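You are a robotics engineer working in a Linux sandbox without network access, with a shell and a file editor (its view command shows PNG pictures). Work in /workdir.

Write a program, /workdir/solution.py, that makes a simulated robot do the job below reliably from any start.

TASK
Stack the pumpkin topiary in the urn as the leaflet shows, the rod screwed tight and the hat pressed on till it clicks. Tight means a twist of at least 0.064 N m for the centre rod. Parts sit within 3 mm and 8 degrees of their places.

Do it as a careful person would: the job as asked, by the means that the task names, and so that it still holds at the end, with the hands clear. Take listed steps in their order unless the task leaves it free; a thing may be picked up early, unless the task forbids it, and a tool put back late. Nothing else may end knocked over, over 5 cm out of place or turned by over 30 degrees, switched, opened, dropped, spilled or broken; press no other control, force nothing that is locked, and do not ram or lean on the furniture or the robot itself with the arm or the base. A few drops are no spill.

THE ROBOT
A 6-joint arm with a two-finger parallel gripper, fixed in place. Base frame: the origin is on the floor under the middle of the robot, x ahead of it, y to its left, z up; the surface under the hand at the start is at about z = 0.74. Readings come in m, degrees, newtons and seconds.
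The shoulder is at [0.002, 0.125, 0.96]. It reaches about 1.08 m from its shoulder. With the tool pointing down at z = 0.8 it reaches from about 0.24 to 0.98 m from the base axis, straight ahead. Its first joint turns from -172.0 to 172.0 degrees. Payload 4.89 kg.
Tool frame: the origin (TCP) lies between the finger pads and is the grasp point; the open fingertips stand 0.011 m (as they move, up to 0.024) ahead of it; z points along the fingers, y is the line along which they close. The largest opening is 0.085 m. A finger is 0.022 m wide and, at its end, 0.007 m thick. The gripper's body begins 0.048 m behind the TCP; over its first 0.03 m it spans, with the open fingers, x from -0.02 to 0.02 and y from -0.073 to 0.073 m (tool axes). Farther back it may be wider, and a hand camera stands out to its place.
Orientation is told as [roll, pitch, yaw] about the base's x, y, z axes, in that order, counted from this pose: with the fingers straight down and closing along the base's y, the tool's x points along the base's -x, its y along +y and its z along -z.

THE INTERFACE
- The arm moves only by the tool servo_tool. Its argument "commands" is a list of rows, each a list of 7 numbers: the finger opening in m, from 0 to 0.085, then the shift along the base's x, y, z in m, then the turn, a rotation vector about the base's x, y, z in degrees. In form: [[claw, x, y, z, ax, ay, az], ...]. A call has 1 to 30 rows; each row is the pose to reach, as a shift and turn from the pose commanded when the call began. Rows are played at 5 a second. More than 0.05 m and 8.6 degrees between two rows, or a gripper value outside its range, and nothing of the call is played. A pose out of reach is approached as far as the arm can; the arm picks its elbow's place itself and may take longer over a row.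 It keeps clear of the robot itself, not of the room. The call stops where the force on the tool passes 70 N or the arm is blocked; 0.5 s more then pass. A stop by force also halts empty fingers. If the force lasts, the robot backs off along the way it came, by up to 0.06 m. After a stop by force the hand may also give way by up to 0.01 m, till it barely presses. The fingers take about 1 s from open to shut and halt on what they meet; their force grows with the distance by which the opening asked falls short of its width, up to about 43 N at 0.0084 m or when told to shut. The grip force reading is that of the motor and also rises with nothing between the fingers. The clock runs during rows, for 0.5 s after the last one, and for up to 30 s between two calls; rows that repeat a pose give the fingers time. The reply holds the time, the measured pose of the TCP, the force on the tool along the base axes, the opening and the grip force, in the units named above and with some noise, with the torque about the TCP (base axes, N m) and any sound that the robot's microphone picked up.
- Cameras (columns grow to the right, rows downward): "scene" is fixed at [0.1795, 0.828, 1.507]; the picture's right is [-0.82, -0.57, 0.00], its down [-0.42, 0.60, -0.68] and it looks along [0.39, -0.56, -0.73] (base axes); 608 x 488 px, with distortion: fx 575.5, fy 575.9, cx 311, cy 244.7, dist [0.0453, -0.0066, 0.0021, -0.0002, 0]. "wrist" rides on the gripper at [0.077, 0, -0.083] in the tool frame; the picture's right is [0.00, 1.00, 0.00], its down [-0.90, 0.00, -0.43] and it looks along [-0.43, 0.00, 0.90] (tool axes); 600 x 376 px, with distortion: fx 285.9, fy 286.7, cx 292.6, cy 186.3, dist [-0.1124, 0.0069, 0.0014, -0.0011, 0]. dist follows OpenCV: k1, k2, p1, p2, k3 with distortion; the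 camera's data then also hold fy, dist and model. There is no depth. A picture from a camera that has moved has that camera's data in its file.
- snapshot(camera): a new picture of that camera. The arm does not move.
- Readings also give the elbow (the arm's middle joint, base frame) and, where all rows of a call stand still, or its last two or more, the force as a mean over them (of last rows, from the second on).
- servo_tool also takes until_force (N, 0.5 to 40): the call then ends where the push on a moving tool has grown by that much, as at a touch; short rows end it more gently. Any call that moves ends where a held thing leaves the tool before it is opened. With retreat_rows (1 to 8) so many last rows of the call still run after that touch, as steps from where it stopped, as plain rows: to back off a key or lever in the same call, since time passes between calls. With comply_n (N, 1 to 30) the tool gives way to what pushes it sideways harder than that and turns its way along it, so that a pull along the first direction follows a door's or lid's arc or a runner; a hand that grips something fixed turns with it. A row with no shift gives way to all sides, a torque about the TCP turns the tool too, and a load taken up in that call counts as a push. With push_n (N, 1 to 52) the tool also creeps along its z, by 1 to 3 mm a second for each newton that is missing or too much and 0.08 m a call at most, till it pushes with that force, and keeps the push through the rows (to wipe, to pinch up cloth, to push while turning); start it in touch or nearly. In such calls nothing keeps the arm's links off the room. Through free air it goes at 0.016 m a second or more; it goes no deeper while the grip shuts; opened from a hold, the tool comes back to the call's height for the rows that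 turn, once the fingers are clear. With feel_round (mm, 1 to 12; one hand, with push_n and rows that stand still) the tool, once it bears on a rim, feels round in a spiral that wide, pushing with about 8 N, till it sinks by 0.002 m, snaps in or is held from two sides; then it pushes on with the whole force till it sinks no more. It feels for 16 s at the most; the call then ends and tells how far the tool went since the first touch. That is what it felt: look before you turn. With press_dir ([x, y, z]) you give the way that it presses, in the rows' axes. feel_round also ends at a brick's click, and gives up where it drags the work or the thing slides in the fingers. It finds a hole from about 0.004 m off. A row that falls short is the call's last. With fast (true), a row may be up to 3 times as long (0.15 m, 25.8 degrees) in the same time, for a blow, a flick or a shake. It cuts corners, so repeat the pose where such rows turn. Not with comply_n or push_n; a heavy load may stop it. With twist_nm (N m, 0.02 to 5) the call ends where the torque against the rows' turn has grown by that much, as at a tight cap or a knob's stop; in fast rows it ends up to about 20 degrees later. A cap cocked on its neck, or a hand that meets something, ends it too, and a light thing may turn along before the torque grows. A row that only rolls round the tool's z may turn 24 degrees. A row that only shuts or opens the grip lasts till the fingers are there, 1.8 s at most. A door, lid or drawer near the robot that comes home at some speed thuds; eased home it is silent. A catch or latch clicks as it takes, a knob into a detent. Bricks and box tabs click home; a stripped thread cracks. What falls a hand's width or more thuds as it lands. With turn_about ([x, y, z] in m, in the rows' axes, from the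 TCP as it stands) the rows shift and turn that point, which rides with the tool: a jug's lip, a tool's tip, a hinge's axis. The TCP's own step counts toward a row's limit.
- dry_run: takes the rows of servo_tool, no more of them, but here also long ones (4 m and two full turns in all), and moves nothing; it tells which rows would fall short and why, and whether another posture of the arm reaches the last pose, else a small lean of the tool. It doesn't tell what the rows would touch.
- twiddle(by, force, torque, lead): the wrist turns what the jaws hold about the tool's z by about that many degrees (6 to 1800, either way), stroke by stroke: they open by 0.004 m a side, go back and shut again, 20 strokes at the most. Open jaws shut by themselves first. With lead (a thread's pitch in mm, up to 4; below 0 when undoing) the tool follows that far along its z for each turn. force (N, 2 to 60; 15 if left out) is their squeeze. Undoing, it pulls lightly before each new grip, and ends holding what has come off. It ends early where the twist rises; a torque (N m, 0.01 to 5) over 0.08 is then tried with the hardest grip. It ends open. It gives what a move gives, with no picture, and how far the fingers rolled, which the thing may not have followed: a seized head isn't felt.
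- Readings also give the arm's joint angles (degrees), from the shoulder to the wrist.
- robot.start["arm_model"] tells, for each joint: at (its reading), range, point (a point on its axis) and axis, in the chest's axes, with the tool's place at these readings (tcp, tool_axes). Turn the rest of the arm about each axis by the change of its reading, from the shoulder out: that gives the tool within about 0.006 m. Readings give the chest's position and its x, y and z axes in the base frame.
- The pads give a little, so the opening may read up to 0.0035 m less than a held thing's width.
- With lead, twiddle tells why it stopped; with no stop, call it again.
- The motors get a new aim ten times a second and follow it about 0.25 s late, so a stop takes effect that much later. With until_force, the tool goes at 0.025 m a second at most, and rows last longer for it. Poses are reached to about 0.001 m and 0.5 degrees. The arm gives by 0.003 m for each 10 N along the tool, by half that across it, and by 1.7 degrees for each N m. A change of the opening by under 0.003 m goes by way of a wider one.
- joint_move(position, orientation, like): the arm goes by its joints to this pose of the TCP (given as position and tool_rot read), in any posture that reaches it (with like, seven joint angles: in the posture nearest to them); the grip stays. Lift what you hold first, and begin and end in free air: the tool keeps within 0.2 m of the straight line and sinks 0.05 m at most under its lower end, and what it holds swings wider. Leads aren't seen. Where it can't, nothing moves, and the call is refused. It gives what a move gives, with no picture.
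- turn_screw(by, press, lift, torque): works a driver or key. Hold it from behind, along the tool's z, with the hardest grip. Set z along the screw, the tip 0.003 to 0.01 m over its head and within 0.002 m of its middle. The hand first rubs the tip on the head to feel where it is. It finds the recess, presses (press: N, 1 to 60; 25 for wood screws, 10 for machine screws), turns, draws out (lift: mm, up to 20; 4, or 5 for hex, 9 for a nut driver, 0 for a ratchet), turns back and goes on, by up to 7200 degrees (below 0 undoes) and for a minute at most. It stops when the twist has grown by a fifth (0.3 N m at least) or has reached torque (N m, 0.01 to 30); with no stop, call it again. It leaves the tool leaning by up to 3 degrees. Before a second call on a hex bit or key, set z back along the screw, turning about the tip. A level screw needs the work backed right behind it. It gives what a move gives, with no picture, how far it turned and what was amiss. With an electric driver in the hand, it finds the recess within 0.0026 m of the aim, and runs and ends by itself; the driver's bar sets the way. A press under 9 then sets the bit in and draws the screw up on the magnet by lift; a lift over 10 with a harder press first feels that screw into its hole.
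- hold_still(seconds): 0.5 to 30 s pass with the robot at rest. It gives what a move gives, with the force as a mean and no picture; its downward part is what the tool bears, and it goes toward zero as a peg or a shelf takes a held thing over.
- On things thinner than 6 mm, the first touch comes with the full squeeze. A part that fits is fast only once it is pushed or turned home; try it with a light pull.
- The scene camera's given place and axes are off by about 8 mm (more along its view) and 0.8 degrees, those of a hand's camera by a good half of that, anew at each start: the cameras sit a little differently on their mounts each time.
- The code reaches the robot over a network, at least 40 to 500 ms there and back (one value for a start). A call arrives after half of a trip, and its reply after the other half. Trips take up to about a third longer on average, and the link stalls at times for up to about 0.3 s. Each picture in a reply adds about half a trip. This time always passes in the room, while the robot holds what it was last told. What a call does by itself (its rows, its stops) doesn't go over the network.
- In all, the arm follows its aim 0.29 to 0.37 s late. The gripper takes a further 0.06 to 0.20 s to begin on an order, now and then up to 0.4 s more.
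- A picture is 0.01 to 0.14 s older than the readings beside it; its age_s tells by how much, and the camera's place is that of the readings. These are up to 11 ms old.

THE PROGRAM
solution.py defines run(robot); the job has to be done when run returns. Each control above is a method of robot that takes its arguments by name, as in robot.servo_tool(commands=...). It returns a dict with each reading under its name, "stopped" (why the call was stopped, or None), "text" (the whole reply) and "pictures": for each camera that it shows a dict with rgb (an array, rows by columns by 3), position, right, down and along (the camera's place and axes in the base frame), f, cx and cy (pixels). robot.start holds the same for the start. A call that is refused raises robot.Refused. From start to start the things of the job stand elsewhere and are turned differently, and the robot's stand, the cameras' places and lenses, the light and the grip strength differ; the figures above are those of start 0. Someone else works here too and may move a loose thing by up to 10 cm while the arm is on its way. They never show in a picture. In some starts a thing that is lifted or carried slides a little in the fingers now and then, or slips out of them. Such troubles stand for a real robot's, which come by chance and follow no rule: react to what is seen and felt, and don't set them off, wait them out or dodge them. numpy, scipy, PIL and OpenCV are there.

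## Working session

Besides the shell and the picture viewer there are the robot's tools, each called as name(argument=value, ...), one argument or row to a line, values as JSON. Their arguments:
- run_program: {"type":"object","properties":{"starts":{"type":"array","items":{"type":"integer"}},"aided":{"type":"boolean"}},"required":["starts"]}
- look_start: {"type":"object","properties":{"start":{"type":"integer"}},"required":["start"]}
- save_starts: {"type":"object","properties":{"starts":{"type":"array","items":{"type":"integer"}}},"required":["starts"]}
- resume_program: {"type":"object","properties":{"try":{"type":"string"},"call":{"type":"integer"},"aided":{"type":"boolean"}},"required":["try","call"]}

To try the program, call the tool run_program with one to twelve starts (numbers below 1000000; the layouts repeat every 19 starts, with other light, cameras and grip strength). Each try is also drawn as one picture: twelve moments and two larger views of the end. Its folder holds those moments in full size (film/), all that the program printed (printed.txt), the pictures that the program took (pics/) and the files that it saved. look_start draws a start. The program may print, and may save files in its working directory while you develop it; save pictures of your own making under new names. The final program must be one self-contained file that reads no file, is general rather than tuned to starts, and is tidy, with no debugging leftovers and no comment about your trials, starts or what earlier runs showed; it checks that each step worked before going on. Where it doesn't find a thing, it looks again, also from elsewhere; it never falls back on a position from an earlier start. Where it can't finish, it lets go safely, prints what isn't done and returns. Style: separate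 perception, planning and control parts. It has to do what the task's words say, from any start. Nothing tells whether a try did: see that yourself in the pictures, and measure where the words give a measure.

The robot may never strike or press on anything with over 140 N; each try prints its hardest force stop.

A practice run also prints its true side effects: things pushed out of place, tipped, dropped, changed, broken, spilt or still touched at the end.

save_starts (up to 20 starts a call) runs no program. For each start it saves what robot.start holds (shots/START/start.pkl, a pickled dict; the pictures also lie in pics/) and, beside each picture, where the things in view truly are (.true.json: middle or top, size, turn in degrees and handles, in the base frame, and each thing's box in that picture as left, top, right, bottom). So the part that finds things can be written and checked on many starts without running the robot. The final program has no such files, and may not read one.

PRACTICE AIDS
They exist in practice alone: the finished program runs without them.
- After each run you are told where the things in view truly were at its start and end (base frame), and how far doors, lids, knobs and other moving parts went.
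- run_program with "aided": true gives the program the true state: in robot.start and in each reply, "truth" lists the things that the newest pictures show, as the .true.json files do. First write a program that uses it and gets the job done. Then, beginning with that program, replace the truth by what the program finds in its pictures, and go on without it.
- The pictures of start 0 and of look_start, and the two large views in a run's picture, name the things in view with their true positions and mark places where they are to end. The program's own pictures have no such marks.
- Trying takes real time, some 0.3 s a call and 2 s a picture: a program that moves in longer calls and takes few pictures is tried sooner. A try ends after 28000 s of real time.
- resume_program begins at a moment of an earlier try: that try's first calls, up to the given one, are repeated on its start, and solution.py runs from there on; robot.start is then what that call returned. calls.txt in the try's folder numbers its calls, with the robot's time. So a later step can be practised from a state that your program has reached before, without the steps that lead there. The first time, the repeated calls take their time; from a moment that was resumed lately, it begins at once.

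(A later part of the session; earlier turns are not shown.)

run_program(
  starts=[0],
  aided=true,
)

```text
start 0: the program ran to its end; ended at 552 s after 272 calls; force stops 0; side effects: none; picture: runs/013_start0/film.png
truly, at the start (base frame, m): granite urn middle [0.598, 0.268, 0.781], turned 44.0 degrees; large bored pumpkin middle [0.387, 0.292, 0.76], turned 104.0 degrees; leaf collar middle [0.535, 0.598, 0.744], turned -42.0 degrees; medium bored pumpkin middle [0.559, 0.11, 0.761], turned -59.0 degrees; leaf collar middle [0.616, 0.473, 0.748], turned 74.0 degrees; small bored pumpkin middle [0.661, 0.119, 0.759], turned 178.0 degrees; centre rod middle [0.635, 0.415, 0.814], turned -90.0 degrees; witch hat middle [0.401, 0.508, 0.768], turned 54.0 degrees; trimming tray middle [0.58, 0.45, 0.752], turned -90.0 degrees
truly, at the end (base frame, m): granite urn middle [0.598, 0.269, 0.781], turned 44.0 degrees; large bored pumpkin middle [0.598, 0.268, 0.83], turned 92.0 degrees; leaf collar middle [0.598, 0.268, 0.898], turned -44.0 degrees; medium bored pumpkin middle [0.598, 0.269, 0.876], turned -44.0 degrees; leaf collar middle [0.598, 0.269, 0.854], turned 91.0 degrees; small bored pumpkin middle [0.598, 0.269, 0.918], turned -179.0 degrees; witch hat middle [0.598, 0.269, 0.962], turned 54.0 degrees; pumpkin tray middle [0.593, 0.073, 0.746], turned -93.0 degrees
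Done: the rod is tight, all parts are stacked on it, and the hat has clicked.
```

```bash
cd /workdir; cut -c1-200 runs/013_start0/log.txt | sed -n '1,125p' | sed 's/  */ /g'; tail -3 runs/013_start0/log.txt
```

```text
 # 1 PIC 2 scene survey.find_urn
 . 4 survey 4.5 [0.6314, 0.0673, 1.073] [0.0, 15.1, 14.0] F [-0.1, 1.0, 0.0] T [0.01, -0.02, 0.01] g 0.0853 0.0 dry2 
 # 5 PIC 3 wrist survey
 . 8 survey 8.2 [0.5474, 0.2515, 1.0723] [-0.3, 14.8, 8.4] F [-0.7, -0.1, 0.7] T [0.01, -0.01, 0.03] g 0.0853 0.1 dry2 
 # 9 PIC 4 wrist survey
 . 12 survey 11.9 [0.4657, 0.4389, 1.0724] [0.3, 15.4, 2.6] F [-0.8, -0.8, 0.3] T [0.03, -0.02, 0.0] g 0.0853 0.1 dry2 
 # 13 PIC 5 wrist survey
 # 14 PIC 6 scene survey
M calibrate moss in the urn [0.6011 0.2643 0.8101] tilt 0.0 sup 0.99 vis 0.79 moved [0. 0. 0.] err [ 3.1 -3.7 29.1] truetilt 0 yawerr 1.0
M furn (array([0.765, 0.245, 0.74 ]), 3) [(array([0.596, 0.069]), 88), (array([0.582, 0.446]), 90)] 4
M update_parts [('witch ', [0.403, 0.503]), ('leaf c', [0.538, 0.594]), ('leaf c', [0.619, 0.469]), ('purple', [0.665, 0.115]), ('centre', [0.637, 0.411]), ('orange', [0.389, 0.287]), ('white ', [0.56
 . 17 survey 21.2 [0.6388, 0.2684, 0.9101] [-0.1, 26.7, 7.7] F [-0.4, 0.5, 0.4] T [0.0, 0.01, 0.02] g 0.0853 0.0 dry2 
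 # 18 PIC 7 wrist survey
 . 21 survey 26.7 [0.6759, 0.2859, 0.9121] [-0.1, 0.0, 98.3] F [0.6, -0.1, -0.6] T [0.02, -0.01, -0.01] g 0.0853 0.1 dry2 
 # 22 PIC 8 wrist survey
 . 25 survey 31.0 [0.4886, 0.2439, 0.8795] [0.0, 35.0, 147.9] F [-0.8, 0.4, -0.5] T [0.01, -0.02, -0.01] g 0.0853 0.0 dry2 
 # 26 PIC 9 wrist survey
 . 29 survey 36.5 [0.585, 0.2689, 0.8965] [0.1, 17.1, 39.9] F [0.1, 0.0, -0.2] T [0.0, -0.01, 0.04] g 0.0853 0.0 dry2 
 . 30 survey 40.7 [0.6741, 0.2911, 0.91] [-0.2, 0.0, -62.0] F [-0.5, 0.0, 0.6] T [0.0, 0.01, -0.02] g 0.0853 0.1 
 # 31 PIC 10 wrist survey
 . 34 survey 45.7 [0.4875, 0.2519, 0.8803] [-0.1, 35.0, -132.3] F [0.4, 0.2, 1.0] T [0.02, -0.02, 0.0] g 0.0853 0.1 dry2 
 # 35 PIC 11 wrist survey
M calibrate moss in the urn [0.5982 0.2689 0.8097] tilt 0.0 sup 0.96 vis 0.95 moved [0. 0. 0.] err [ 0.2 0.9 28.7] truetilt 0 yawerr 1.0
M measure_urn_yaw 46.208933961194894
M furn (array([0.761, 0.249, 0.74 ]), 4) [(array([0.593, 0.074]), 87), (array([0.58, 0.45]), 90)] 4
M update_parts [('witch ', [0.401, 0.508]), ('purple', [0.662, 0.119]), ('centre', [0.635, 0.416]), ('leaf c', [0.616, 0.474]), ('leaf c', [0.535, 0.599]), ('orange', [0.385, 0.293]), ('white ', [0.55
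 . 39 locate.close_views 57.5 [0.623, 0.4287, 0.9308] [0.1, -0.1, -45.0] F [0.3, -0.4, -0.8] T [-0.01, 0.02, 0.0] g 0.0853 0.1 dry3 
 # 40 PIC 12 wrist locate.close_views
 . 43 locate.close_views 62.6 [0.6471, 0.4283, 0.9284] [0.0, -0.2, -135.1] F [-0.7, 0.6, -0.1] T [0.01, -0.01, -0.01] g 0.0853 0.1 dry2 
 # 44 PIC 13 wrist locate.close_views
M update_parts [('centre', [0.635, 0.415]), ('leaf c', [0.616, 0.474])] known 7
 . 47 fetch.pick 66.5 [0.6347, 0.4155, 0.9095] [0.0, 0.1, -135.0] F [0.3, -0.3, 0.3] T [-0.03, 0.0, 0.0] g 0.0339 0.0 dry2 
 # 48 PIC 14 wrist fetch.pick
M confirm centre rod [0.635 0.4156 0.8137] tilt 0.0 sup 0.99 vis 1.00 moved [-0.1 0.2 0. ] err [-0. 0.6 -0.3] truetilt 0 yawerr 0.0
 . 49 pick.feel_along 69.7 [0.635, 0.4159, 0.8696] [0.0, 0.1, -135.0] F [-0.4, 0.5, 0.0] T [0.02, 0.02, 0.0] g 0.0339 0.1 
 . 50 pick.feel_along 71.5 [0.6358, 0.4153, 0.8602] [0.0, 0.1, -135.0] F [0.2, 0.1, 0.3] T [0.0, 0.0, 0.01] g 0.0339 0.0 
 . 51 take.set_opening 73.7 [0.6358, 0.4153, 0.8602] [0.0, 0.1, -135.0] F [0.02, 0.08, 0.06] T [0.03, 0.02, -0.03] g 0.0116 42.9 
 . 52 fetch.pick 75.3 [0.6348, 0.4146, 0.9206] [0.0, 0.1, -135.0] F [0.1, 0.7, 0.4] T [0.03, 0.0, 0.02] g 0.0116 42.7 foot 0.8061 
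 . 56 carry_to_urn 82.1 [0.6291, 0.2774, 1.0227] [0.0, 0.5, 15.1] F [1.5, -0.7, -0.1] T [0.02, 0.04, 0.02] g 0.0116 42.7 foot 0.9082 dry3 
 # 57 PIC 15 wrist carry_to_urn
M moss [0.59854183 0.2688023 0.80972114] [ 0.3 -0.1 0. ] err [ 0.5 0.8 28.7] truetilt 0 yawerr 1.0
M measure_held centre rod [0.6295 0.2781 0.9766] tilt 0.4 sup 0.90 vis 0.64 moved [0.3 0.7 0.4] err [ 0.5 0.1 -0.4] truetilt 0 yawerr 0.1
 . 60 line_up_over_urn 85.3 [0.5974, 0.2681, 0.9554] [0.2, 0.0, 15.1] F [0.7, -0.2, -0.7] T [-0.02, -0.02, -0.01] g 0.0116 43.1 foot 0.8413 dry2 
 # 61 PIC 16 wrist line_up_over_urn
M measure_held centre rod [0.5978 0.2687 0.9095] tilt 0.4 sup 0.88 vis 0.62 moved [-0.3 -0.3 0.2] err [-0.2 0.7 0.5] truetilt 0 yawerr 0.1
 . 62 slide_on.line_up 87.3 [0.5977, 0.2681, 0.9479] [0.2, 0.0, 15.0] F [1.1, 0.8, 0.0] T [0.01, -0.01, 0.01] g 0.0116 42.7 foot 0.8340 
 . 63 slide_on.line_up 88.7 [0.5977, 0.2679, 0.9427] [0.2, 0.0, 15.0] F [-0.1, 0.8, 0.0] T [0.04, 0.01, 0.01] g 0.0116 43.3 foot 0.8288 
 . 64 slide_on.line_up 90.1 [0.5976, 0.2679, 0.9387] [0.2, 0.0, 15.0] F [0.1, 0.0, 0.4] T [0.0, 0.01, -0.03] g 0.0116 43.0 foot 0.8248 
 . 65 slide_on.feel_along 92.6 [0.5978, 0.2682, 0.9304] [0.2, 0.1, 15.0] F [-0.2, 0.6, -1.7] T [-0.05, 0.01, 0.01] g 0.0116 42.6 foot 0.8165 stopped in row 6: TOUCH 
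 . 66 give_way.load 94.0 [0.5978, 0.2682, 0.9304] [0.2, 0.1, 15.0] F [-1.03, 0.79, -1.56] T [-0.04, 0.03, 0.02] g 0.0116 43.3 foot 0.8165 
 . 67 slide_on.give_way 95.3 [0.5978, 0.2682, 0.9304] [0.2, 0.1, 15.0] F [-1.6, 1.4, -2.3] T [-0.01, 0.03, 0.0] g 0.0116 43.4 foot 0.8165 
 . 68 slide_on.feel_along 96.6 [0.5978, 0.2682, 0.9304] [0.2, 0.1, 15.0] F [-1.3, 1.0, -1.9] T [-0.04, 0.03, -0.01] g 0.0116 42.9 foot 0.8165 
 . 69 slide_on.feel_along 98.1 [0.5977, 0.2682, 0.9304] [0.1, 0.1, 15.1] F [-1.1, 0.2, -0.5] T [0.01, 0.04, -0.03] g 0.0116 42.9 foot 0.8165 stopped in row 4: TOUCH 
 . 70 tighten_rod.set_opening 99.9 [0.5976, 0.2682, 0.9305] [0.3, -0.4, 15.1] F [0.0, -0.28, 0.27] T [0.0, 0.0, 0.01] g 0.0196 0.0 
 . 71 tighten_rod 101.4 [0.5982, 0.2688, 0.9295] [0.1, 0.1, 15.0] F [0.5, -0.4, 0.0] T [0.0, -0.01, 0.0] g 0.0196 0.1 
 . 72 tighten_rod.twiddle 131.8 [0.5982, 0.2689, 0.9284] [-0.1, 0.4, 15.1] F [-0.05, 0.04, -0.03] T [-0.02, 0.01, 0.03] g 0.0186 0.1 {'fingers rolled': 360.0, 'strokes': 4}
 . 73 tighten_rod 133.3 [0.5992, 0.2693, 0.9284] [-0.1, 0.4, 15.1] F [0.5, 0.7, 0.1] T [-0.03, 0.0, -0.01] g 0.0186 0.1 
 . 74 tighten_rod.twiddle 162.9 [0.5982, 0.2689, 0.9279] [-0.2, 0.2, 15.0] F [-0.2, 0.14, -0.01] T [-0.01, -0.01, -0.03] g 0.0186 0.0 {'fingers rolled': 360.0, 'strokes': 4}
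 . 75 tighten_rod 164.3 [0.5982, 0.2689, 0.9279] [-0.2, 0.2, 15.0] F [-0.7, -0.4, 0.3] T [-0.02, 0.0, -0.01] g 0.0186 0.1 
 . 76 tighten_rod.twiddle 194.2 [0.5982, 0.2689, 0.9269] [-0.2, -0.3, 15.1] F [-0.02, 0.21, 0.08] T [0.0, -0.06, 0.0] g 0.0186 0.0 {'fingers rolled': 360.0, 'strokes': 4}
 . 77 tighten_rod 195.6 [0.5982, 0.2689, 0.9269] [-0.2, -0.3, 15.1] F [0.1, -0.8, 0.0] T [0.01, -0.03, 0.01] g 0.0186 0.0 
 . 78 tighten_rod.twiddle 225.6 [0.598, 0.2687, 0.926] [-0.8, -0.1, 15.6] F [-0.15, 0.06, -0.04] T [0.01, 0.01, 0.01] g 0.0186 0.0 {'fingers rolled': 360.0, 'strokes': 4}
 . 79 tighten_rod 227.0 [0.599, 0.2693, 0.9262] [0.1, 0.3, 15.0] F [0.1, -0.1, -0.7] T [0.02, 0.01, 0.01] g 0.0186 0.0 
 . 80 tighten_rod.twiddle 256.6 [0.5984, 0.2684, 0.9256] [0.3, 0.1, 15.4] F [0.24, 0.02, 0.35] T [0.02, -0.03, 0.01] g 0.0186 0.0 {'fingers rolled': 360.0, 'strokes': 4}
 . 81 tighten_rod 258.0 [0.5983, 0.2682, 0.9245] [0.3, 0.1, 15.4] F [-0.6, 0.1, -0.6] T [0.03, -0.03, -0.02] g 0.0186 0.2 
 . 82 tighten_rod.twiddle 294.9 [0.598, 0.2684, 0.9242] [0.1, 0.5, 16.8] F [-0.04, 0.22, 0.16] T [0.01, 0.0, -0.02] g 0.0186 0.1 the twist at the wrist rose to the torque asked for {'fingers rolled
 . 83 tighten_rod.set_opening 296.9 [0.598, 0.2684, 0.9242] [0.1, 0.5, 16.8] F [-0.09, 0.03, -0.15] T [0.0, -0.02, 0.0] g 0.0345 0.1 
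 # 84 PIC 17 wrist tighten_rod
M measure_mounted centre rod [0.5983 0.2691 0.8778] tilt 0.0 sup 1.00 vis 1.00 moved [-0.1 0.2 0.1] err [ 0.3 0.1 -0.2] truetilt 0 yawerr -16.8
 . 85 tighten_rod 299.1 [0.5978, 0.2685, 0.9837] [0.1, 0.5, 16.8] F [0.6, -0.2, 0.3] T [-0.01, 0.01, -0.03] g 0.0345 0.0 
 . 89 locate.close_views 302.9 [0.4182, 0.3022, 0.8527] [0.1, 25.6, 13.3] F [-0.9, 0.2, 0.0] T [-0.04, 0.0, 0.02] g 0.085 0.1 dry3 
 # 90 PIC 18 wrist locate.close_views
M update_parts [('orange', [0.387, 0.293])] known 6
 . 93 fetch.pick 306.1 [0.3912, 0.2928, 0.8193] [0.2, 26.9, 13.8] F [0.2, 0.3, -0.4] T [-0.01, 0.01, 0.01] g 0.0714 0.1 dry2 
 # 94 PIC 19 wrist fetch.pick
M confirm orange pumpkin [0.387 0.2927 0.7597] tilt 0.0 sup 0.78 vis 1.00 moved [-0.1 0.1 0. ] err [ 0. 0.7 -0.3] truetilt 0 yawerr -0.4
 . 95 pick.feel_along 309.5 [0.3907, 0.2939, 0.7776] [0.2, 26.9, 13.8] F [-0.4, 0.6, -0.1] T [-0.03, 0.0, 0.01] g 0.0714 0.0 
 . 96 pick.feel_along 311.1 [0.3921, 0.2932, 0.7693] [0.2, 26.9, 13.8] F [0.6, 0.6, -0.8] T [0.01, 0.01, -0.01] g 0.0714 0.1 
 . 97 take.set_opening 313.1 [0.392, 0.2934, 0.7685] [0.2, 26.9, 13.8] F [-0.06, -0.02, 0.24] T [-0.01, 0.02, 0.01] g 0.0569 42.3 
 . 98 fetch.pick 314.8 [0.392, 0.2934, 0.8279] [0.2, 26.9, 13.8] F [0.3, 0.4, -0.2] T [0.02, 0.01, -0.01] g 0.0569 42.4 foot 0.7991 
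 . 102 carry_to_urn 319.8 [0.7225, 0.2711, 0.9861] [-0.1, 26.9, 1.2] F [-0.2, 0.1, -0.7] T [-0.01, 0.01, 0.0] g 0.0569 41.5 foot 0.9573 dry3 
 # 103 PIC 20 wrist carry_to_urn
M moss [0.59805885 0.26886658 0.80972114] [-0.3 -0. 0. ] err [ 0.1 -0.1 28.7] truetilt 0 yawerr 1.0
M measure_held orange pumpkin [0.717 0.2714 0.9771] tilt 1.1 sup 0.86 vis 0.80 moved [-0.5 0.4 -0.2] err [0. 0.4 0.1] truetilt 1 yawerr 0.0
 . 106 line_up_over_urn 323.3 [0.6042, 0.2694, 0.9958] [-0.2, 26.9, 1.2] F [0.3, -0.3, -0.8] T [0.0, -0.01, 0.02] g 0.0569 42.6 foot 0.9668 dry2 
 # 107 PIC 21 wrist line_up_over_urn
M measure_held orange pumpkin [0.5991 0.2697 0.9867] tilt 0.6 sup 0.80 vis 0.82 moved [ 0.3 0. -0.1] err [ 0.1 0.7 -0.3] truetilt 1 yawerr 0.5
 . 108 slide_on.line_up 325.3 [0.6033, 0.2687, 0.9873] [-0.1, 26.9, 1.2] F [-0.5, -0.1, 0.1] T [0.01, -0.01, 0.03] g 0.0569 42.1 foot 0.9582 
 . 109 slide_on.line_up 326.8 [0.6034, 0.2687, 0.9814] [-0.1, 26.9, 1.2] F [0.4, -0.4, -0.7] T [0.0, 0.0, -0.01] g 0.0569 42.2 foot 0.9523 
 . 110 slide_on.line_up 328.2 [0.6032, 0.2685, 0.9774] [-0.1, 26.9, 1.2] F [-0.5, -0.1, -0.2] T [0.01, 0.01, 0.0] g 0.0569 42.3 foot 0.9483 
 . 111 slide_on.feel_along 330.4 [0.6032, 0.2685, 0.9703] [-0.1, 26.9, 1.2] F [0.0, -0.9, 0.2] T [0.01, -0.01, -0.04] g 0.0569 42.3 foot 0.9412 
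 . 112 slide_on.feel_along 336.4 [0.6028, 0.2691, 0.8465] [-0.1, 26.9, 1.2] F [-0.1, 0.6, 0.4] T [-0.02, 0.03, 0.0] g 0.0569 42.1 foot 0.8174 
 . 113 slide_on.feel_along 338.9 [0.6035, 0.2689, 0.8386] [-0.1, 26.9, 1.2] F [0.0, 0.5, -0.3] T [-0.01, 0.02, 0.05] g 0.0569 42.4 foot 0.8095 stopped in row 8: TOUCH 
 . 114 let_go_and_rise.set_opening 340.9 [0.6035, 0.2689, 0.8387] [-0.1, 26.9, 1.7] F [-0.16, -0.15, 0.1] T [0.0, -0.03, -0.04] g 0.0711 0.0 
 . 115 let_go_and_rise 343.3 [0.6026, 0.2683, 1.0204] [-0.2, 26.9, 1.7] F [0.2, -0.6, 0.3] T [0.06, -0.01, 0.02] g 0.0711 0.0 
 # 116 PIC 22 wrist verify_mounted
M measure_mounted orange pumpkin [0.599 0.2686 0.8188] tilt 0.0 sup 0.77 vis 1.00 moved [ 0.8 -0.2 -10.9] err [ 1. 0.6 -11.2] truetilt 0 yawerr 0.2
 . 120 locate.close_views 348.1 [0.6496, 0.4644, 0.841] [0.3, 25.7, -16.3] F [-0.4, -0.7, 0.3] T [0.02, -0.02, 0.0] g 0.0855 0.1 dry3 
 # 121 PIC 23 wrist locate.close_views
M update_parts [('leaf c', [0.535, 0.599]), ('leaf c', [0.616, 0.473])] known 5
 . 124 fetch.pick 351.2 [0.6207, 0.4725, 0.8199] [-0.2, 26.8, -16.5] F [-0.1, -0.8, 0.0] T [-0.01, -0.03, 0.02] g 0.0605 0.1 dry2 
 # 125 PIC 24 wrist fetch.pick
M confirm leaf collar [0.616 0.4733 0.7482] tilt 0.0 sup 0.88 vis 1.00 moved [ 0.1 -0.1 0. ] err [0. 0.3 0.2] truetilt 0 yawerr -0.3
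 . 126 pick.feel_along 354.4 [0.62, 0.472, 0.7803] [-0.2, 26.9, -16.5] F [-0.3, 0.2, -0.1] T [0.01, -0.04, -0.01] g 0.0605 0.0 
 . 127 pick.feel_along 356.2 [0.6216, 0.4721, 0.7694] [-0.2, 26.9, -16.5] F [-0.2, -0.3, -0.1] T [0.02, -0.01, -0.01] g 0.0605 0.0 
 . 128 take.set_opening 358.4 [0.6216, 0.4721, 0.7696] [-0.2, 26.8, -16.5] F [0.07, -0.08, 0.11] T [0.0, 0.01, 0.03] g 0.0466 41.3 
 . 129 fetch.pick 360.1 [0.6212, 0.4717, 0.8303] [-0.2, 26.9, -16.5] F [0.1, 0.0, -0.2] T [0.01, 0.0, 0.0] g 0.0466 41.3 foot 0.8044 
 . 133 carry_to_urn 364.0 [0.722, 0.2713, 0.9857] [0.4, 26.7, 1.0] F [-0.5, -0.1, 0.3] T [0.03, -0.02, -0.05] g 0.0466 41.3 foot 0.9598 dry3 
 # 134 PIC 25 wrist carry_to_urn
M moss [0.59819103 0.26888171 0.80972114] [-0. 0. 0.] err [ 0.2 -0.1 28.7] truetilt 0 yawerr 1.0
M measure_held leaf collar [0.7166 0.2722 0.9632] tilt 1.1 sup 0.88 vis 0.96 moved [ 0.3 0.8 -1.1] err [ 0.6 0.2 -0.8] truetilt 1 yawerr 0.1
 . 137 line_up_over_urn 367.4 [0.6034, 0.2681, 0.992] [-0.3, 27.0, 0.7] F [0.5, -0.4, 0.0] T [0.02, -0.01, -0.02] g 0.0466 41.2 foot 0.9651 dry2 
 # 138 PIC 26 wrist line_up_over_urn
M measure_held leaf collar [0.5979 0.2683 0.9701] tilt 1.2 sup 0.89 vis 0.98 moved [-0. -0.4 0.6] err [-0.1 0.3 -0.9] truetilt 0 yawerr 0.1
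 . 139 slide_on.line_up 369.4 [0.6043, 0.2686, 0.9847] [-0.3, 27.0, 0.7] F [-0.8, 0.0, 0.4] T [-0.01, 0.03, -0.01] g 0.0466 41.5 foot 0.9583 
 . 140 slide_on.line_up 370.9 [0.6035, 0.2677, 0.9789] [-0.3, 27.0, 0.7] F [-0.3, -0.4, -0.4] T [-0.01, 0.02, -0.03] g 0.0466 41.6 foot 0.9525 
 . 141 slide_on.line_up 372.3 [0.6038, 0.2688, 0.9757] [-0.3, 27.0, 0.7] F [0.3, 0.0, -0.1] T [-0.02, 0.02, -0.01] g 0.0466 41.5 foot 0.9493 
 . 142 slide_on.feel_along 374.5 [0.604, 0.2687, 0.9668] [-0.3, 27.0, 0.7] F [-0.2, 0.0, -0.2] T [-0.01, 0.0, 0.01] g 0.0466 41.3 foot 0.9404 
 . 143 slide_on.feel_along 378.9 [0.6042, 0.2685, 0.8846] [-0.3, 27.0, 0.7] F [0.2, 0.5, -0.1] T [-0.01, -0.03, 0.02] g 0.0466 41.7 foot 0.8582 
 . 144 slide_on.feel_along 381.7 [0.6038, 0.269, 0.8758] [-0.3, 27.0, 0.7] F [-0.2, -0.7, -0.2] T [0.01, -0.01, -0.02] g 0.0466 41.8 foot 0.8494 stopped in row 10: TOUCH 
 . 145 let_go_and_rise.set_opening 383.7 [0.6038, 0.269, 0.8758] [-0.3, 27.0, 0.7] F [-0.12, -0.2, 0.03] T [-0.01, 0.05, -0.01] g 0.061 0.2 
 . 146 let_go_and_rise 385.9 [0.6036, 0.2697, 1.0197] [-0.3, 27.0, 0.7] F [0.2, -0.5, -0.3] T [-0.02, -0.04, -0.03] g 0.061 0.0 
 # 147 PIC 27 wrist verify_mounted
M measure_mounted leaf collar [0.5986 0.2692 0.851 ] tilt 0.0 sup 0.86 vis 1.00 moved [ 0.4 0.3 -3.2] err [ 0.6 0.2 -3. ] truetilt 0 yawerr -0.1
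 . 151 locate.close_views 390.9 [0.5769, 0.0804, 0.8549] [-0.3, 25.3, -58.5] F [-0.2, 0.0, -0.6] T [-0.01, -0.03, -0.02] g 0.0855 0.0 dry3 
  . 272 stand_back 552.0 [0.4748, 0.2131, 1.1194] [-0.1, -0.1, -123.9] F [-0.3, -0.2, -0.2] T [0.02, -0.03, -0.02] g 0.0853 0.1  dry1  
PRINT Done: the rod is tight, all parts are stacked on it, and the hat has clicked.
CPU 18.526510996
```

View /workdir/runs/013_start0/film.png

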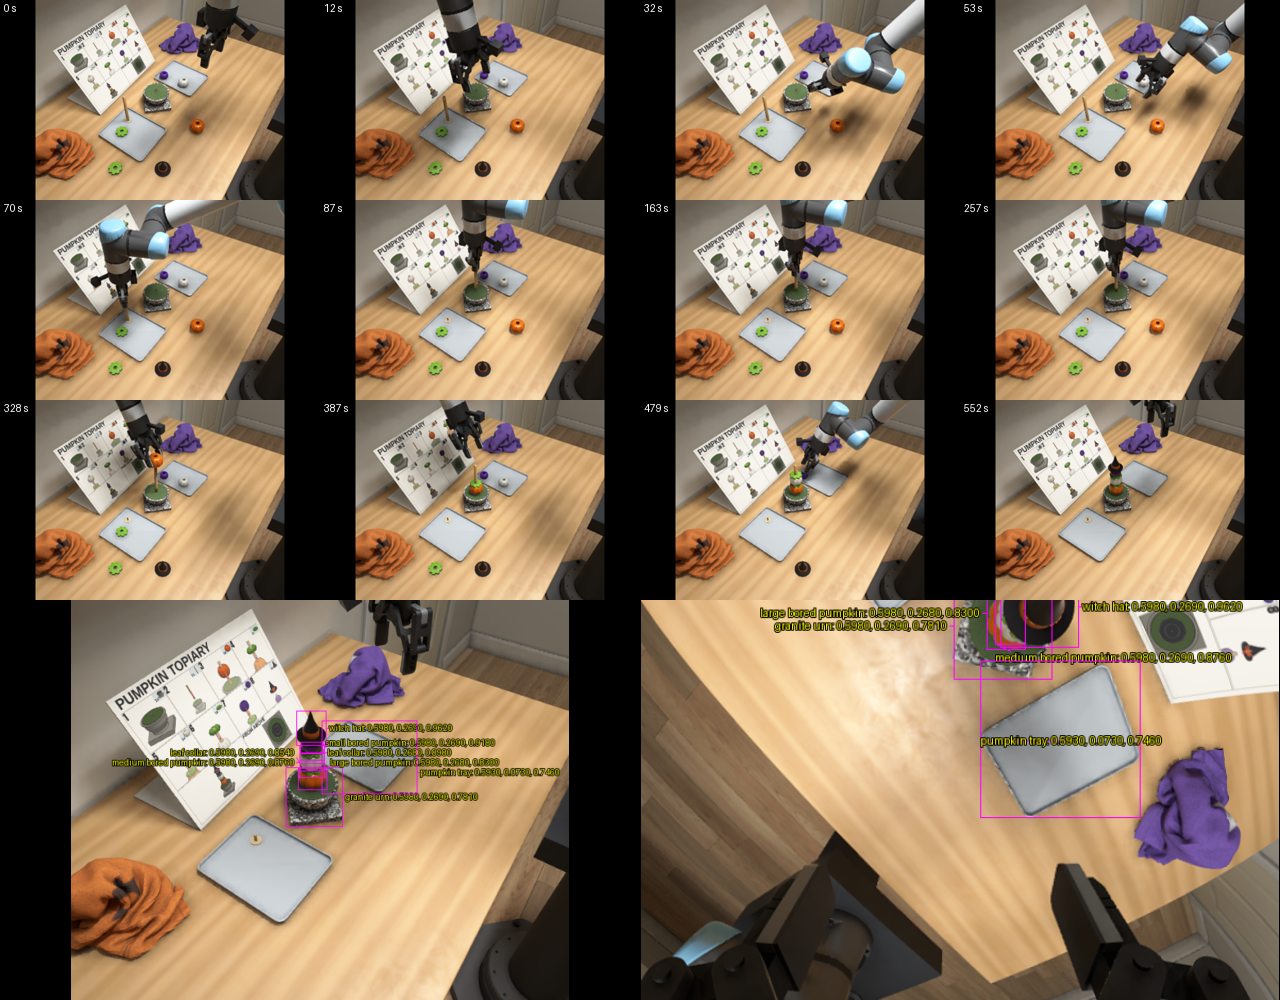

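run_program(
  starts=[1,2,4,5,7,9,10,11,12,13,14,20],
  aided=true,
)

```text
start 1: the program ran to its end; ended at 496 s after 271 calls; force stops 0; side effects: none; picture: runs/014_start1/film.png
truly, at the start (base frame, m): granite urn middle [0.249, -0.553, 0.781], turned -60.0 degrees; large bored pumpkin middle [0.122, -0.604, 0.764], turned -82.0 degrees; leaf collar middle [0.315, -0.724, 0.744], turned 64.0 degrees; medium bored pumpkin middle [-0.076, -0.597, 0.757], turned -6.0 degrees; leaf collar middle [0.434, -0.661, 0.748], turned 47.0 degrees; small bored pumpkin middle [0.132, -0.722, 0.759], turned 113.0 degrees; centre rod middle [0.415, -0.735, 0.814], turned -180.0 degrees; witch hat middle [0.222, -0.786, 0.768], turned -56.0 degrees; pumpkin tray middle [0.07, -0.68, 0.746], turned -180.0 degrees
truly, at the end (base frame, m): granite urn middle [0.249, -0.553, 0.781], turned -60.0 degrees; large bored pumpkin middle [0.249, -0.552, 0.83], turned -62.0 degrees; leaf collar middle [0.248, -0.553, 0.854], turned 73.0 degrees; medium bored pumpkin middle [0.249, -0.554, 0.876], turned -17.0 degrees; leaf collar middle [0.248, -0.553, 0.898], turned 28.0 degrees; small bored pumpkin middle [0.249, -0.553, 0.918], turned 117.0 degrees; witch hat middle [0.249, -0.553, 0.962], turned -56.0 degrees
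Done: the rod is tight, all parts are stacked on it, and the hat has clicked.

start 2: the program ran to its end; ended at 582 s after 1630 calls; force stops 0; side effects: none; picture: runs/014_start2/film.png
truly, at the start (base frame, m): granite urn middle [0.221, -0.591, 0.781], turned 179.0 degrees; large bored pumpkin middle [0.01, -0.422, 0.76], turned -150.0 degrees; leaf collar middle [0.508, -0.541, 0.744], turned -100.0 degrees; medium bored pumpkin middle [0.154, -0.755, 0.757], turned 117.0 degrees; leaf collar middle [0.268, -0.736, 0.744], turned 67.0 degrees; small bored pumpkin middle [-0.121, -0.51, 0.755], turned 46.0 degrees; centre rod middle [0.365, -0.685, 0.814], turned -180.0 degrees; witch hat middle [0.397, -0.609, 0.772], turned 33.0 degrees; trimming tray middle [0.4, -0.63, 0.752], turned -180.0 degrees
truly, at the end (base frame, m): granite urn middle [0.221, -0.591, 0.781], turned 179.0 degrees; large bored pumpkin middle [0.221, -0.591, 0.83], turned -138.0 degrees; leaf collar middle [0.221, -0.591, 0.898], turned -93.0 degrees; medium bored pumpkin middle [0.221, -0.591, 0.876], turned 132.0 degrees; leaf collar middle [0.22, -0.591, 0.854], turned 87.0 degrees; small bored pumpkin middle [0.221, -0.591, 0.918], turned 42.0 degrees; witch hat middle [0.221, -0.591, 0.962], turned 33.0 degrees; trimming tray middle [0.4, -0.63, 0.752], turned -180.0 degrees
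Trying again: the purple pumpkin is no longer where it was.
Trying again: the purple pumpkin is no longer where it was.
Done: the rod is tight, all parts are stacked on it, and the hat has clicked.

start 4: the program ran to its end; ended at 503 s after 298 calls; force stops 0; side effects: none; picture: runs/014_start4/film.png
truly, at the start (base frame, m): granite urn middle [0.807, 0.121, 0.781], turned -171.0 degrees; large bored pumpkin middle [1.05, 0.027, 0.76], turned 169.0 degrees; leaf collar middle [0.642, 0.01, 0.744], turned 40.0 degrees; medium bored pumpkin middle [0.979, -0.034, 0.761], turned -6.0 degrees; leaf collar middle [0.7, -0.045, 0.744], turned 20.0 degrees; small bored pumpkin middle [0.808, -0.135, 0.755], turned -67.0 degrees; centre rod middle [0.721, 0.247, 0.814], turned -45.0 degrees; witch hat middle [0.602, 0.249, 0.772], turned 57.0 degrees; orange t-shirt middle [0.604, 0.497, 0.776], its own corners (two of the hem, then the upper outer ends) [[0.659, 0.44, 0.742], [0.601, 0.484, 0.742], [0.635, 0.596, 0.741], [0.583, 0.4, 0.741]], the middle of its top edge [0.554, 0.564, 0.745], 20% lying open; trimming tray middle [0.658, 0.233, 0.752], turned -45.0 degrees
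truly, at the end (base frame, m): granite urn middle [0.807, 0.121, 0.781], turned -171.0 degrees; large bored pumpkin middle [0.808, 0.121, 0.83], turned -173.0 degrees; leaf collar middle [0.807, 0.121, 0.898], turned 52.0 degrees; medium bored pumpkin middle [0.808, 0.121, 0.876], turned 7.0 degrees; leaf collar middle [0.808, 0.121, 0.854], turned 7.0 degrees; small bored pumpkin middle [0.807, 0.12, 0.918], turned 7.0 degrees; witch hat middle [0.807, 0.121, 0.962], turned 57.0 degrees; trimming tray middle [0.657, 0.234, 0.752], turned -45.0 degrees
Trying again: the purple pumpkin is no longer where it was.
Done: the rod is tight, all parts are stacked on it, and the hat has clicked.

start 5: the program ran to its end; ended at 384 s after 320 calls; force stops 0; side effects: none; picture: runs/014_start5/film.png
truly, at the start (base frame, m): granite urn middle [0.352, -0.608, 0.781], turned -178.0 degrees; large bored pumpkin middle [0.326, -0.435, 0.76], turned 129.0 degrees; leaf collar middle [0.55, -0.764, 0.744], turned -179.0 degrees; medium bored pumpkin middle [0.209, -0.583, 0.761], turned -23.0 degrees; leaf collar middle [0.437, -0.505, 0.744], turned -102.0 degrees; small bored pumpkin middle [0.165, -0.704, 0.759], turned 30.0 degrees; centre rod middle [0.53, -0.672, 0.814], turned 175.0 degrees; witch hat middle [0.415, -0.756, 0.768], turned 124.0 degrees
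truly, at the end (base frame, m): granite urn middle [0.352, -0.606, 0.781], turned -178.0 degrees; large bored pumpkin middle [0.326, -0.435, 0.76], turned 129.0 degrees; leaf collar middle [0.55, -0.764, 0.744], turned -179.0 degrees; medium bored pumpkin middle [0.209, -0.583, 0.761], turned -23.0 degrees; leaf collar middle [0.437, -0.505, 0.744], turned -102.0 degrees; small bored pumpkin middle [0.165, -0.704, 0.759], turned 30.0 degrees; centre rod middle [0.535, -0.693, 0.825], turned -31.0 degrees; witch hat middle [0.415, -0.756, 0.768], turned 124.0 degrees; purple t-shirt middle [-0.055, -0.782, 0.776], its own corners (two of the hem, then the upper outer ends) [[0.025, -0.782, 0.742], [-0.048, -0.793, 0.742], [-0.102, -0.69, 0.741], [0.0, -0.865, 0.741]], the middle of its top edge [-0.137, -0.769, 0.745], 19% lying open; pumpkin tray middle [0.16, -0.626, 0.746], turned -164.0 degrees
Trying again: the centre rod sticks before it is on its place.
Trying again: the centre rod is not to be seen.
Trying again: the centre rod is not to be seen.
Trying again: the centre rod is not to be seen.
Trying again: the centre rod is not to be seen.
Stopped: no success in 5 attempts. Not done: the centre rod is not on its place; the orange pumpkin is not on its place; the leaf collar is not on its place; the white pumpkin is not on its place; the leaf collar is not on its place; the purple pumpkin is not on its place; the witch hat is not on its place; the rod is not screwed tight.

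start 7: the program ran to its end; ended at 506 s after 287 calls; force stops 0; side effects: none; picture: runs/014_start7/film.png
truly, at the start (base frame, m): granite urn middle [0.687, 0.415, 0.781], turned -169.0 degrees; large bored pumpkin middle [0.679, 0.228, 0.765], turned -13.0 degrees; leaf collar middle [0.545, 0.482, 0.744], turned 18.0 degrees; medium bored pumpkin middle [0.402, 0.379, 0.757], turned 157.0 degrees; leaf collar middle [0.472, 0.754, 0.744], turned 79.0 degrees; small bored pumpkin middle [0.517, 0.327, 0.755], turned 51.0 degrees; centre rod middle [0.635, 0.565, 0.814], turned -90.0 degrees; witch hat middle [0.635, 0.632, 0.772], turned 132.0 degrees; pumpkin tray middle [0.597, 0.205, 0.746], turned -100.0 degrees; topiary leaflet middle [0.875, 0.41, 0.873], turned -90.0 degrees; purple t-shirt middle [0.732, -0.005, 0.776], its own corners (two of the hem, then the upper outer ends) [[0.732, 0.075, 0.742], [0.743, 0.002, 0.742], [0.64, -0.052, 0.741], [0.815, 0.05, 0.741]], the middle of its top edge [0.719, -0.087, 0.745], 19% lying open; trimming tray middle [0.58, 0.6, 0.752], turned -90.0 degrees
truly, at the end (base frame, m): granite urn middle [0.687, 0.415, 0.781], turned -169.0 degrees; large bored pumpkin middle [0.688, 0.415, 0.83], turned 9.0 degrees; leaf collar middle [0.688, 0.415, 0.854], turned 10.0 degrees; medium bored pumpkin middle [0.687, 0.415, 0.876], turned 145.0 degrees; leaf collar middle [0.687, 0.415, 0.898], turned 99.0 degrees; small bored pumpkin middle [0.688, 0.415, 0.918], turned 53.0 degrees; witch hat middle [0.687, 0.415, 0.962], turned 133.0 degrees; pumpkin tray middle [0.597, 0.205, 0.746], turned -100.0 degrees
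Done: the rod is tight, all parts are stacked on it, and the hat has clicked.

start 9: the program ran to its end; ended at 604 s after 330 calls; force stops 0; side effects: none; picture: runs/014_start9/film.png
truly, at the start (base frame, m): granite urn middle [0.38, -0.617, 0.781], turned 176.0 degrees; large bored pumpkin middle [0.286, -0.45, 0.76], turned -131.0 degrees; leaf collar middle [0.381, -0.466, 0.744], turned -87.0 degrees; medium bored pumpkin middle [0.326, -0.763, 0.757], turned 69.0 degrees; leaf collar middle [0.567, -0.632, 0.748], turned -109.0 degrees; small bored pumpkin middle [0.149, -0.501, 0.755], turned 169.0 degrees; centre rod middle [0.521, -0.68, 0.814], turned 179.0 degrees; witch hat middle [0.467, -0.775, 0.768], turned 110.0 degrees
truly, at the end (base frame, m): granite urn middle [0.347, -0.671, 0.781], turned 174.0 degrees; large bored pumpkin middle [0.346, -0.671, 0.83], turned 171.0 degrees; leaf collar middle [0.346, -0.671, 0.898], turned -54.0 degrees; medium bored pumpkin middle [0.347, -0.671, 0.876], turned 36.0 degrees; leaf collar middle [0.347, -0.671, 0.854], turned -144.0 degrees; small bored pumpkin middle [0.347, -0.67, 0.918], turned 126.0 degrees; witch hat middle [0.347, -0.671, 0.962], turned 110.0 degrees
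Trying again: the views of the urn do not agree.
Trying again: the leaf collar slipped out of the fingers.
Done: the rod is tight, all parts are stacked on it, and the hat has clicked.

start 10: the program ran to its end; ended at 477 s after 294 calls; force stops 0; side effects: none; picture: runs/014_start10/film.png
truly, at the start (base frame, m): granite urn middle [0.561, 0.272, 0.781], turned -149.0 degrees; large bored pumpkin middle [0.713, 0.157, 0.76], turned -95.0 degrees; leaf collar middle [0.544, 0.411, 0.748], turned -112.0 degrees; medium bored pumpkin middle [0.559, 0.076, 0.761], turned -38.0 degrees; leaf collar middle [0.702, 0.314, 0.744], turned -88.0 degrees; small bored pumpkin middle [0.412, 0.247, 0.755], turned -31.0 degrees; centre rod middle [0.635, 0.415, 0.814], turned -90.0 degrees; witch hat middle [0.478, 0.598, 0.768], turned -3.0 degrees; trimming tray middle [0.58, 0.45, 0.752], turned -90.0 degrees
truly, at the end (base frame, m): granite urn middle [0.561, 0.273, 0.781], turned -149.0 degrees; large bored pumpkin middle [0.561, 0.272, 0.83], turned -105.0 degrees; leaf collar middle [0.561, 0.272, 0.854], turned -106.0 degrees; medium bored pumpkin middle [0.561, 0.273, 0.876], turned -16.0 degrees; leaf collar middle [0.56, 0.273, 0.898], turned -106.0 degrees; small bored pumpkin middle [0.561, 0.273, 0.918], turned -16.0 degrees; witch hat middle [0.561, 0.273, 0.962], turned -3.0 degrees; pumpkin tray middle [0.58, 0.07, 0.746], turned -90.0 degrees
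Trying again: the purple pumpkin is no longer where it was.
Done: the rod is tight, all parts are stacked on it, and the hat has clicked.

start 11: the program ran to its end; ended at 520 s after 272 calls; force stops 0; side effects: none; picture: runs/014_start11/film.png
truly, at the start (base frame, m): granite urn middle [0.269, -0.675, 0.781], turned 94.0 degrees; large bored pumpkin middle [0.276, -0.791, 0.76], turned -132.0 degrees; leaf collar middle [0.39, -0.502, 0.744], turned -91.0 degrees; medium bored pumpkin middle [0.089, -0.73, 0.761], turned 47.0 degrees; leaf collar middle [0.6, -0.637, 0.744], turned -70.0 degrees; small bored pumpkin middle [0.105, -0.617, 0.759], turned -11.0 degrees; centre rod middle [0.415, -0.735, 0.814], turned -180.0 degrees; witch hat middle [0.511, -0.819, 0.768], turned 171.0 degrees
truly, at the end (base frame, m): granite urn middle [0.269, -0.675, 0.781], turned 94.0 degrees; large bored pumpkin middle [0.269, -0.676, 0.83], turned -132.0 degrees; leaf collar middle [0.268, -0.675, 0.854], turned -87.0 degrees; medium bored pumpkin middle [0.268, -0.676, 0.876], turned 3.0 degrees; leaf collar middle [0.269, -0.676, 0.898], turned -132.0 degrees; small bored pumpkin middle [0.269, -0.675, 0.918], turned 2.0 degrees; centre rod middle [0.269, -0.675, 0.878], turned -43.0 degrees; witch hat middle [0.511, -0.819, 0.768], turned 171.0 degrees; trimming tray middle [0.45, -0.68, 0.752], turned 180.0 degrees; orange t-shirt middle [0.675, -0.828, 0.776], its own corners (two of the hem, then the upper outer ends) [[0.595, -0.828, 0.742], [0.668, -0.817, 0.742], [0.722, -0.92, 0.741], [0.62, -0.745, 0.741]], the middle of its top edge [0.757, -0.841, 0.745], 20% lying open; topiary leaflet middle [0.26, -0.975, 0.873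], turned -180.0 degrees
Trying again: the fingers cannot get at the witch hat.
Trying again: the fingers cannot get at the witch hat.
Trying again: the fingers cannot get at the witch hat.
Trying again: the fingers cannot get at the witch hat.
Trying again: the fingers cannot get at the witch hat.
Stopped: no success in 5 attempts. Not done: the witch hat is not on its place.

start 12: the program ran to its end; ended at 485 s after 282 calls; force stops 0; side effects: none; picture: runs/014_start12/film.png
truly, at the start (base frame, m): granite urn middle [0.355, -0.569, 0.781], turned 62.0 degrees; large bored pumpkin middle [0.227, -0.773, 0.76], turned -157.0 degrees; leaf collar middle [0.32, -0.761, 0.744], turned -161.0 degrees; medium bored pumpkin middle [0.125, -0.552, 0.761], turned -107.0 degrees; leaf collar middle [0.591, -0.619, 0.748], turned 90.0 degrees; small bored pumpkin middle [0.234, -0.548, 0.759], turned 91.0 degrees; centre rod middle [0.515, -0.685, 0.814], turned -180.0 degrees; witch hat middle [0.442, -0.76, 0.768], turned -135.0 degrees; purple t-shirt middle [-0.055, -0.782, 0.776], its own corners (two of the hem, then the upper outer ends) [[0.025, -0.782, 0.742], [-0.048, -0.793, 0.742], [-0.102, -0.69, 0.741], [0.0, -0.865, 0.741]], the middle of its top edge [-0.137, -0.769, 0.745], 19% lying open; pumpkin tray middle [0.176, -0.629, 0.746], turned 180.0 degrees
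truly, at the end (base frame, m): granite urn middle [0.355, -0.569, 0.781], turned 62.0 degrees; large bored pumpkin middle [0.355, -0.569, 0.83], turned -119.0 degrees; leaf collar middle [0.355, -0.569, 0.854], turned -164.0 degrees; medium bored pumpkin middle [0.355, -0.569, 0.876], turned -74.0 degrees; leaf collar middle [0.356, -0.57, 0.898], turned 107.0 degrees; small bored pumpkin middle [0.355, -0.57, 0.918], turned 106.0 degrees; witch hat middle [0.355, -0.569, 0.962], turned -135.0 degrees
Done: the rod is tight, all parts are stacked on it, and the hat has clicked.

start 13: the program ran to its end; ended at 521 s after 283 calls; force stops 0; side effects: none; picture: runs/014_start13/film.png
truly, at the start (base frame, m): granite urn middle [0.36, -0.66, 0.781], turned 180.0 degrees; large bored pumpkin middle [0.286, -0.553, 0.76], turned -27.0 degrees; leaf collar middle [0.609, -0.666, 0.748], turned -10.0 degrees; medium bored pumpkin middle [0.193, -0.552, 0.757], turned 175.0 degrees; leaf collar middle [0.384, -0.517, 0.744], turned 104.0 degrees; small bored pumpkin middle [0.321, -0.769, 0.755], turned 143.0 degrees; centre rod middle [0.549, -0.727, 0.814], turned -176.0 degrees; witch hat middle [0.438, -0.779, 0.768], turned -7.0 degrees
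truly, at the end (base frame, m): granite urn middle [0.36, -0.66, 0.781], turned 180.0 degrees; large bored pumpkin middle [0.361, -0.66, 0.83], turned -42.0 degrees; leaf collar middle [0.36, -0.66, 0.898], turned 10.0 degrees; medium bored pumpkin middle [0.36, -0.661, 0.876], turned 149.0 degrees; leaf collar middle [0.361, -0.659, 0.854], turned 93.0 degrees; small bored pumpkin middle [0.36, -0.66, 0.918], turned 138.0 degrees; witch hat middle [0.36, -0.66, 0.962], turned -7.0 degrees
Done: the rod is tight, all parts are stacked on it, and the hat has clicked.

start 14: the program ran to its end; ended at 508 s after 308 calls; force stops 0; side effects: none; picture: runs/014_start14/film.png
truly, at the start (base frame, m): granite urn middle [0.349, -0.701, 0.781], turned -166.0 degrees; large bored pumpkin middle [0.18, -0.71, 0.764], turned 153.0 degrees; leaf collar middle [0.629, -0.541, 0.744], turned 111.0 degrees; medium bored pumpkin middle [0.122, -0.61, 0.761], turned -136.0 degrees; leaf collar middle [0.519, -0.487, 0.744], turned -160.0 degrees; small bored pumpkin middle [0.327, -0.509, 0.755], turned 54.0 degrees; centre rod middle [0.515, -0.735, 0.814], turned -180.0 degrees; witch hat middle [0.601, -0.629, 0.772], turned 21.0 degrees; pumpkin tray middle [0.17, -0.68, 0.746], turned 180.0 degrees
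truly, at the end (base frame, m): granite urn middle [0.349, -0.701, 0.781], turned -166.0 degrees; large bored pumpkin middle [0.349, -0.702, 0.83], turned -125.0 degrees; leaf collar middle [0.349, -0.702, 0.898], turned 101.0 degrees; medium bored pumpkin middle [0.349, -0.702, 0.876], turned -80.0 degrees; leaf collar middle [0.349, -0.702, 0.854], turned -170.0 degrees; small bored pumpkin middle [0.35, -0.702, 0.918], turned 54.0 degrees; witch hat middle [0.349, -0.701, 0.962], turned 21.0 degrees
Trying again: the purple pumpkin is no longer where it was.
Done: the rod is tight, all parts are stacked on it, and the hat has clicked.

start 20: the program ran to its end; ended at 526 s after 320 calls; force stops 0; side effects: none; picture: runs/014_start20/film.png
truly, at the start (base frame, m): granite urn middle [0.249, -0.553, 0.781], turned -60.0 degrees; large bored pumpkin middle [0.122, -0.604, 0.764], turned -82.0 degrees; leaf collar middle [0.315, -0.724, 0.744], turned 64.0 degrees; medium bored pumpkin middle [-0.076, -0.597, 0.757], turned -6.0 degrees; leaf collar middle [0.434, -0.661, 0.748], turned 47.0 degrees; small bored pumpkin middle [0.132, -0.722, 0.759], turned 113.0 degrees; centre rod middle [0.415, -0.735, 0.814], turned -180.0 degrees; witch hat middle [0.222, -0.786, 0.768], turned -56.0 degrees
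truly, at the end (base frame, m): granite urn middle [0.249, -0.553, 0.781], turned -60.0 degrees; large bored pumpkin middle [0.248, -0.554, 0.83], turned -62.0 degrees; leaf collar middle [0.248, -0.553, 0.854], turned 73.0 degrees; medium bored pumpkin middle [0.248, -0.553, 0.876], turned -14.0 degrees; leaf collar middle [0.249, -0.552, 0.898], turned 28.0 degrees; small bored pumpkin middle [0.248, -0.553, 0.918], turned 118.0 degrees; witch hat middle [0.249, -0.553, 0.962], turned -56.0 degrees
Done: the rod is tight, all parts are stacked on it, and the hat has clicked.
```

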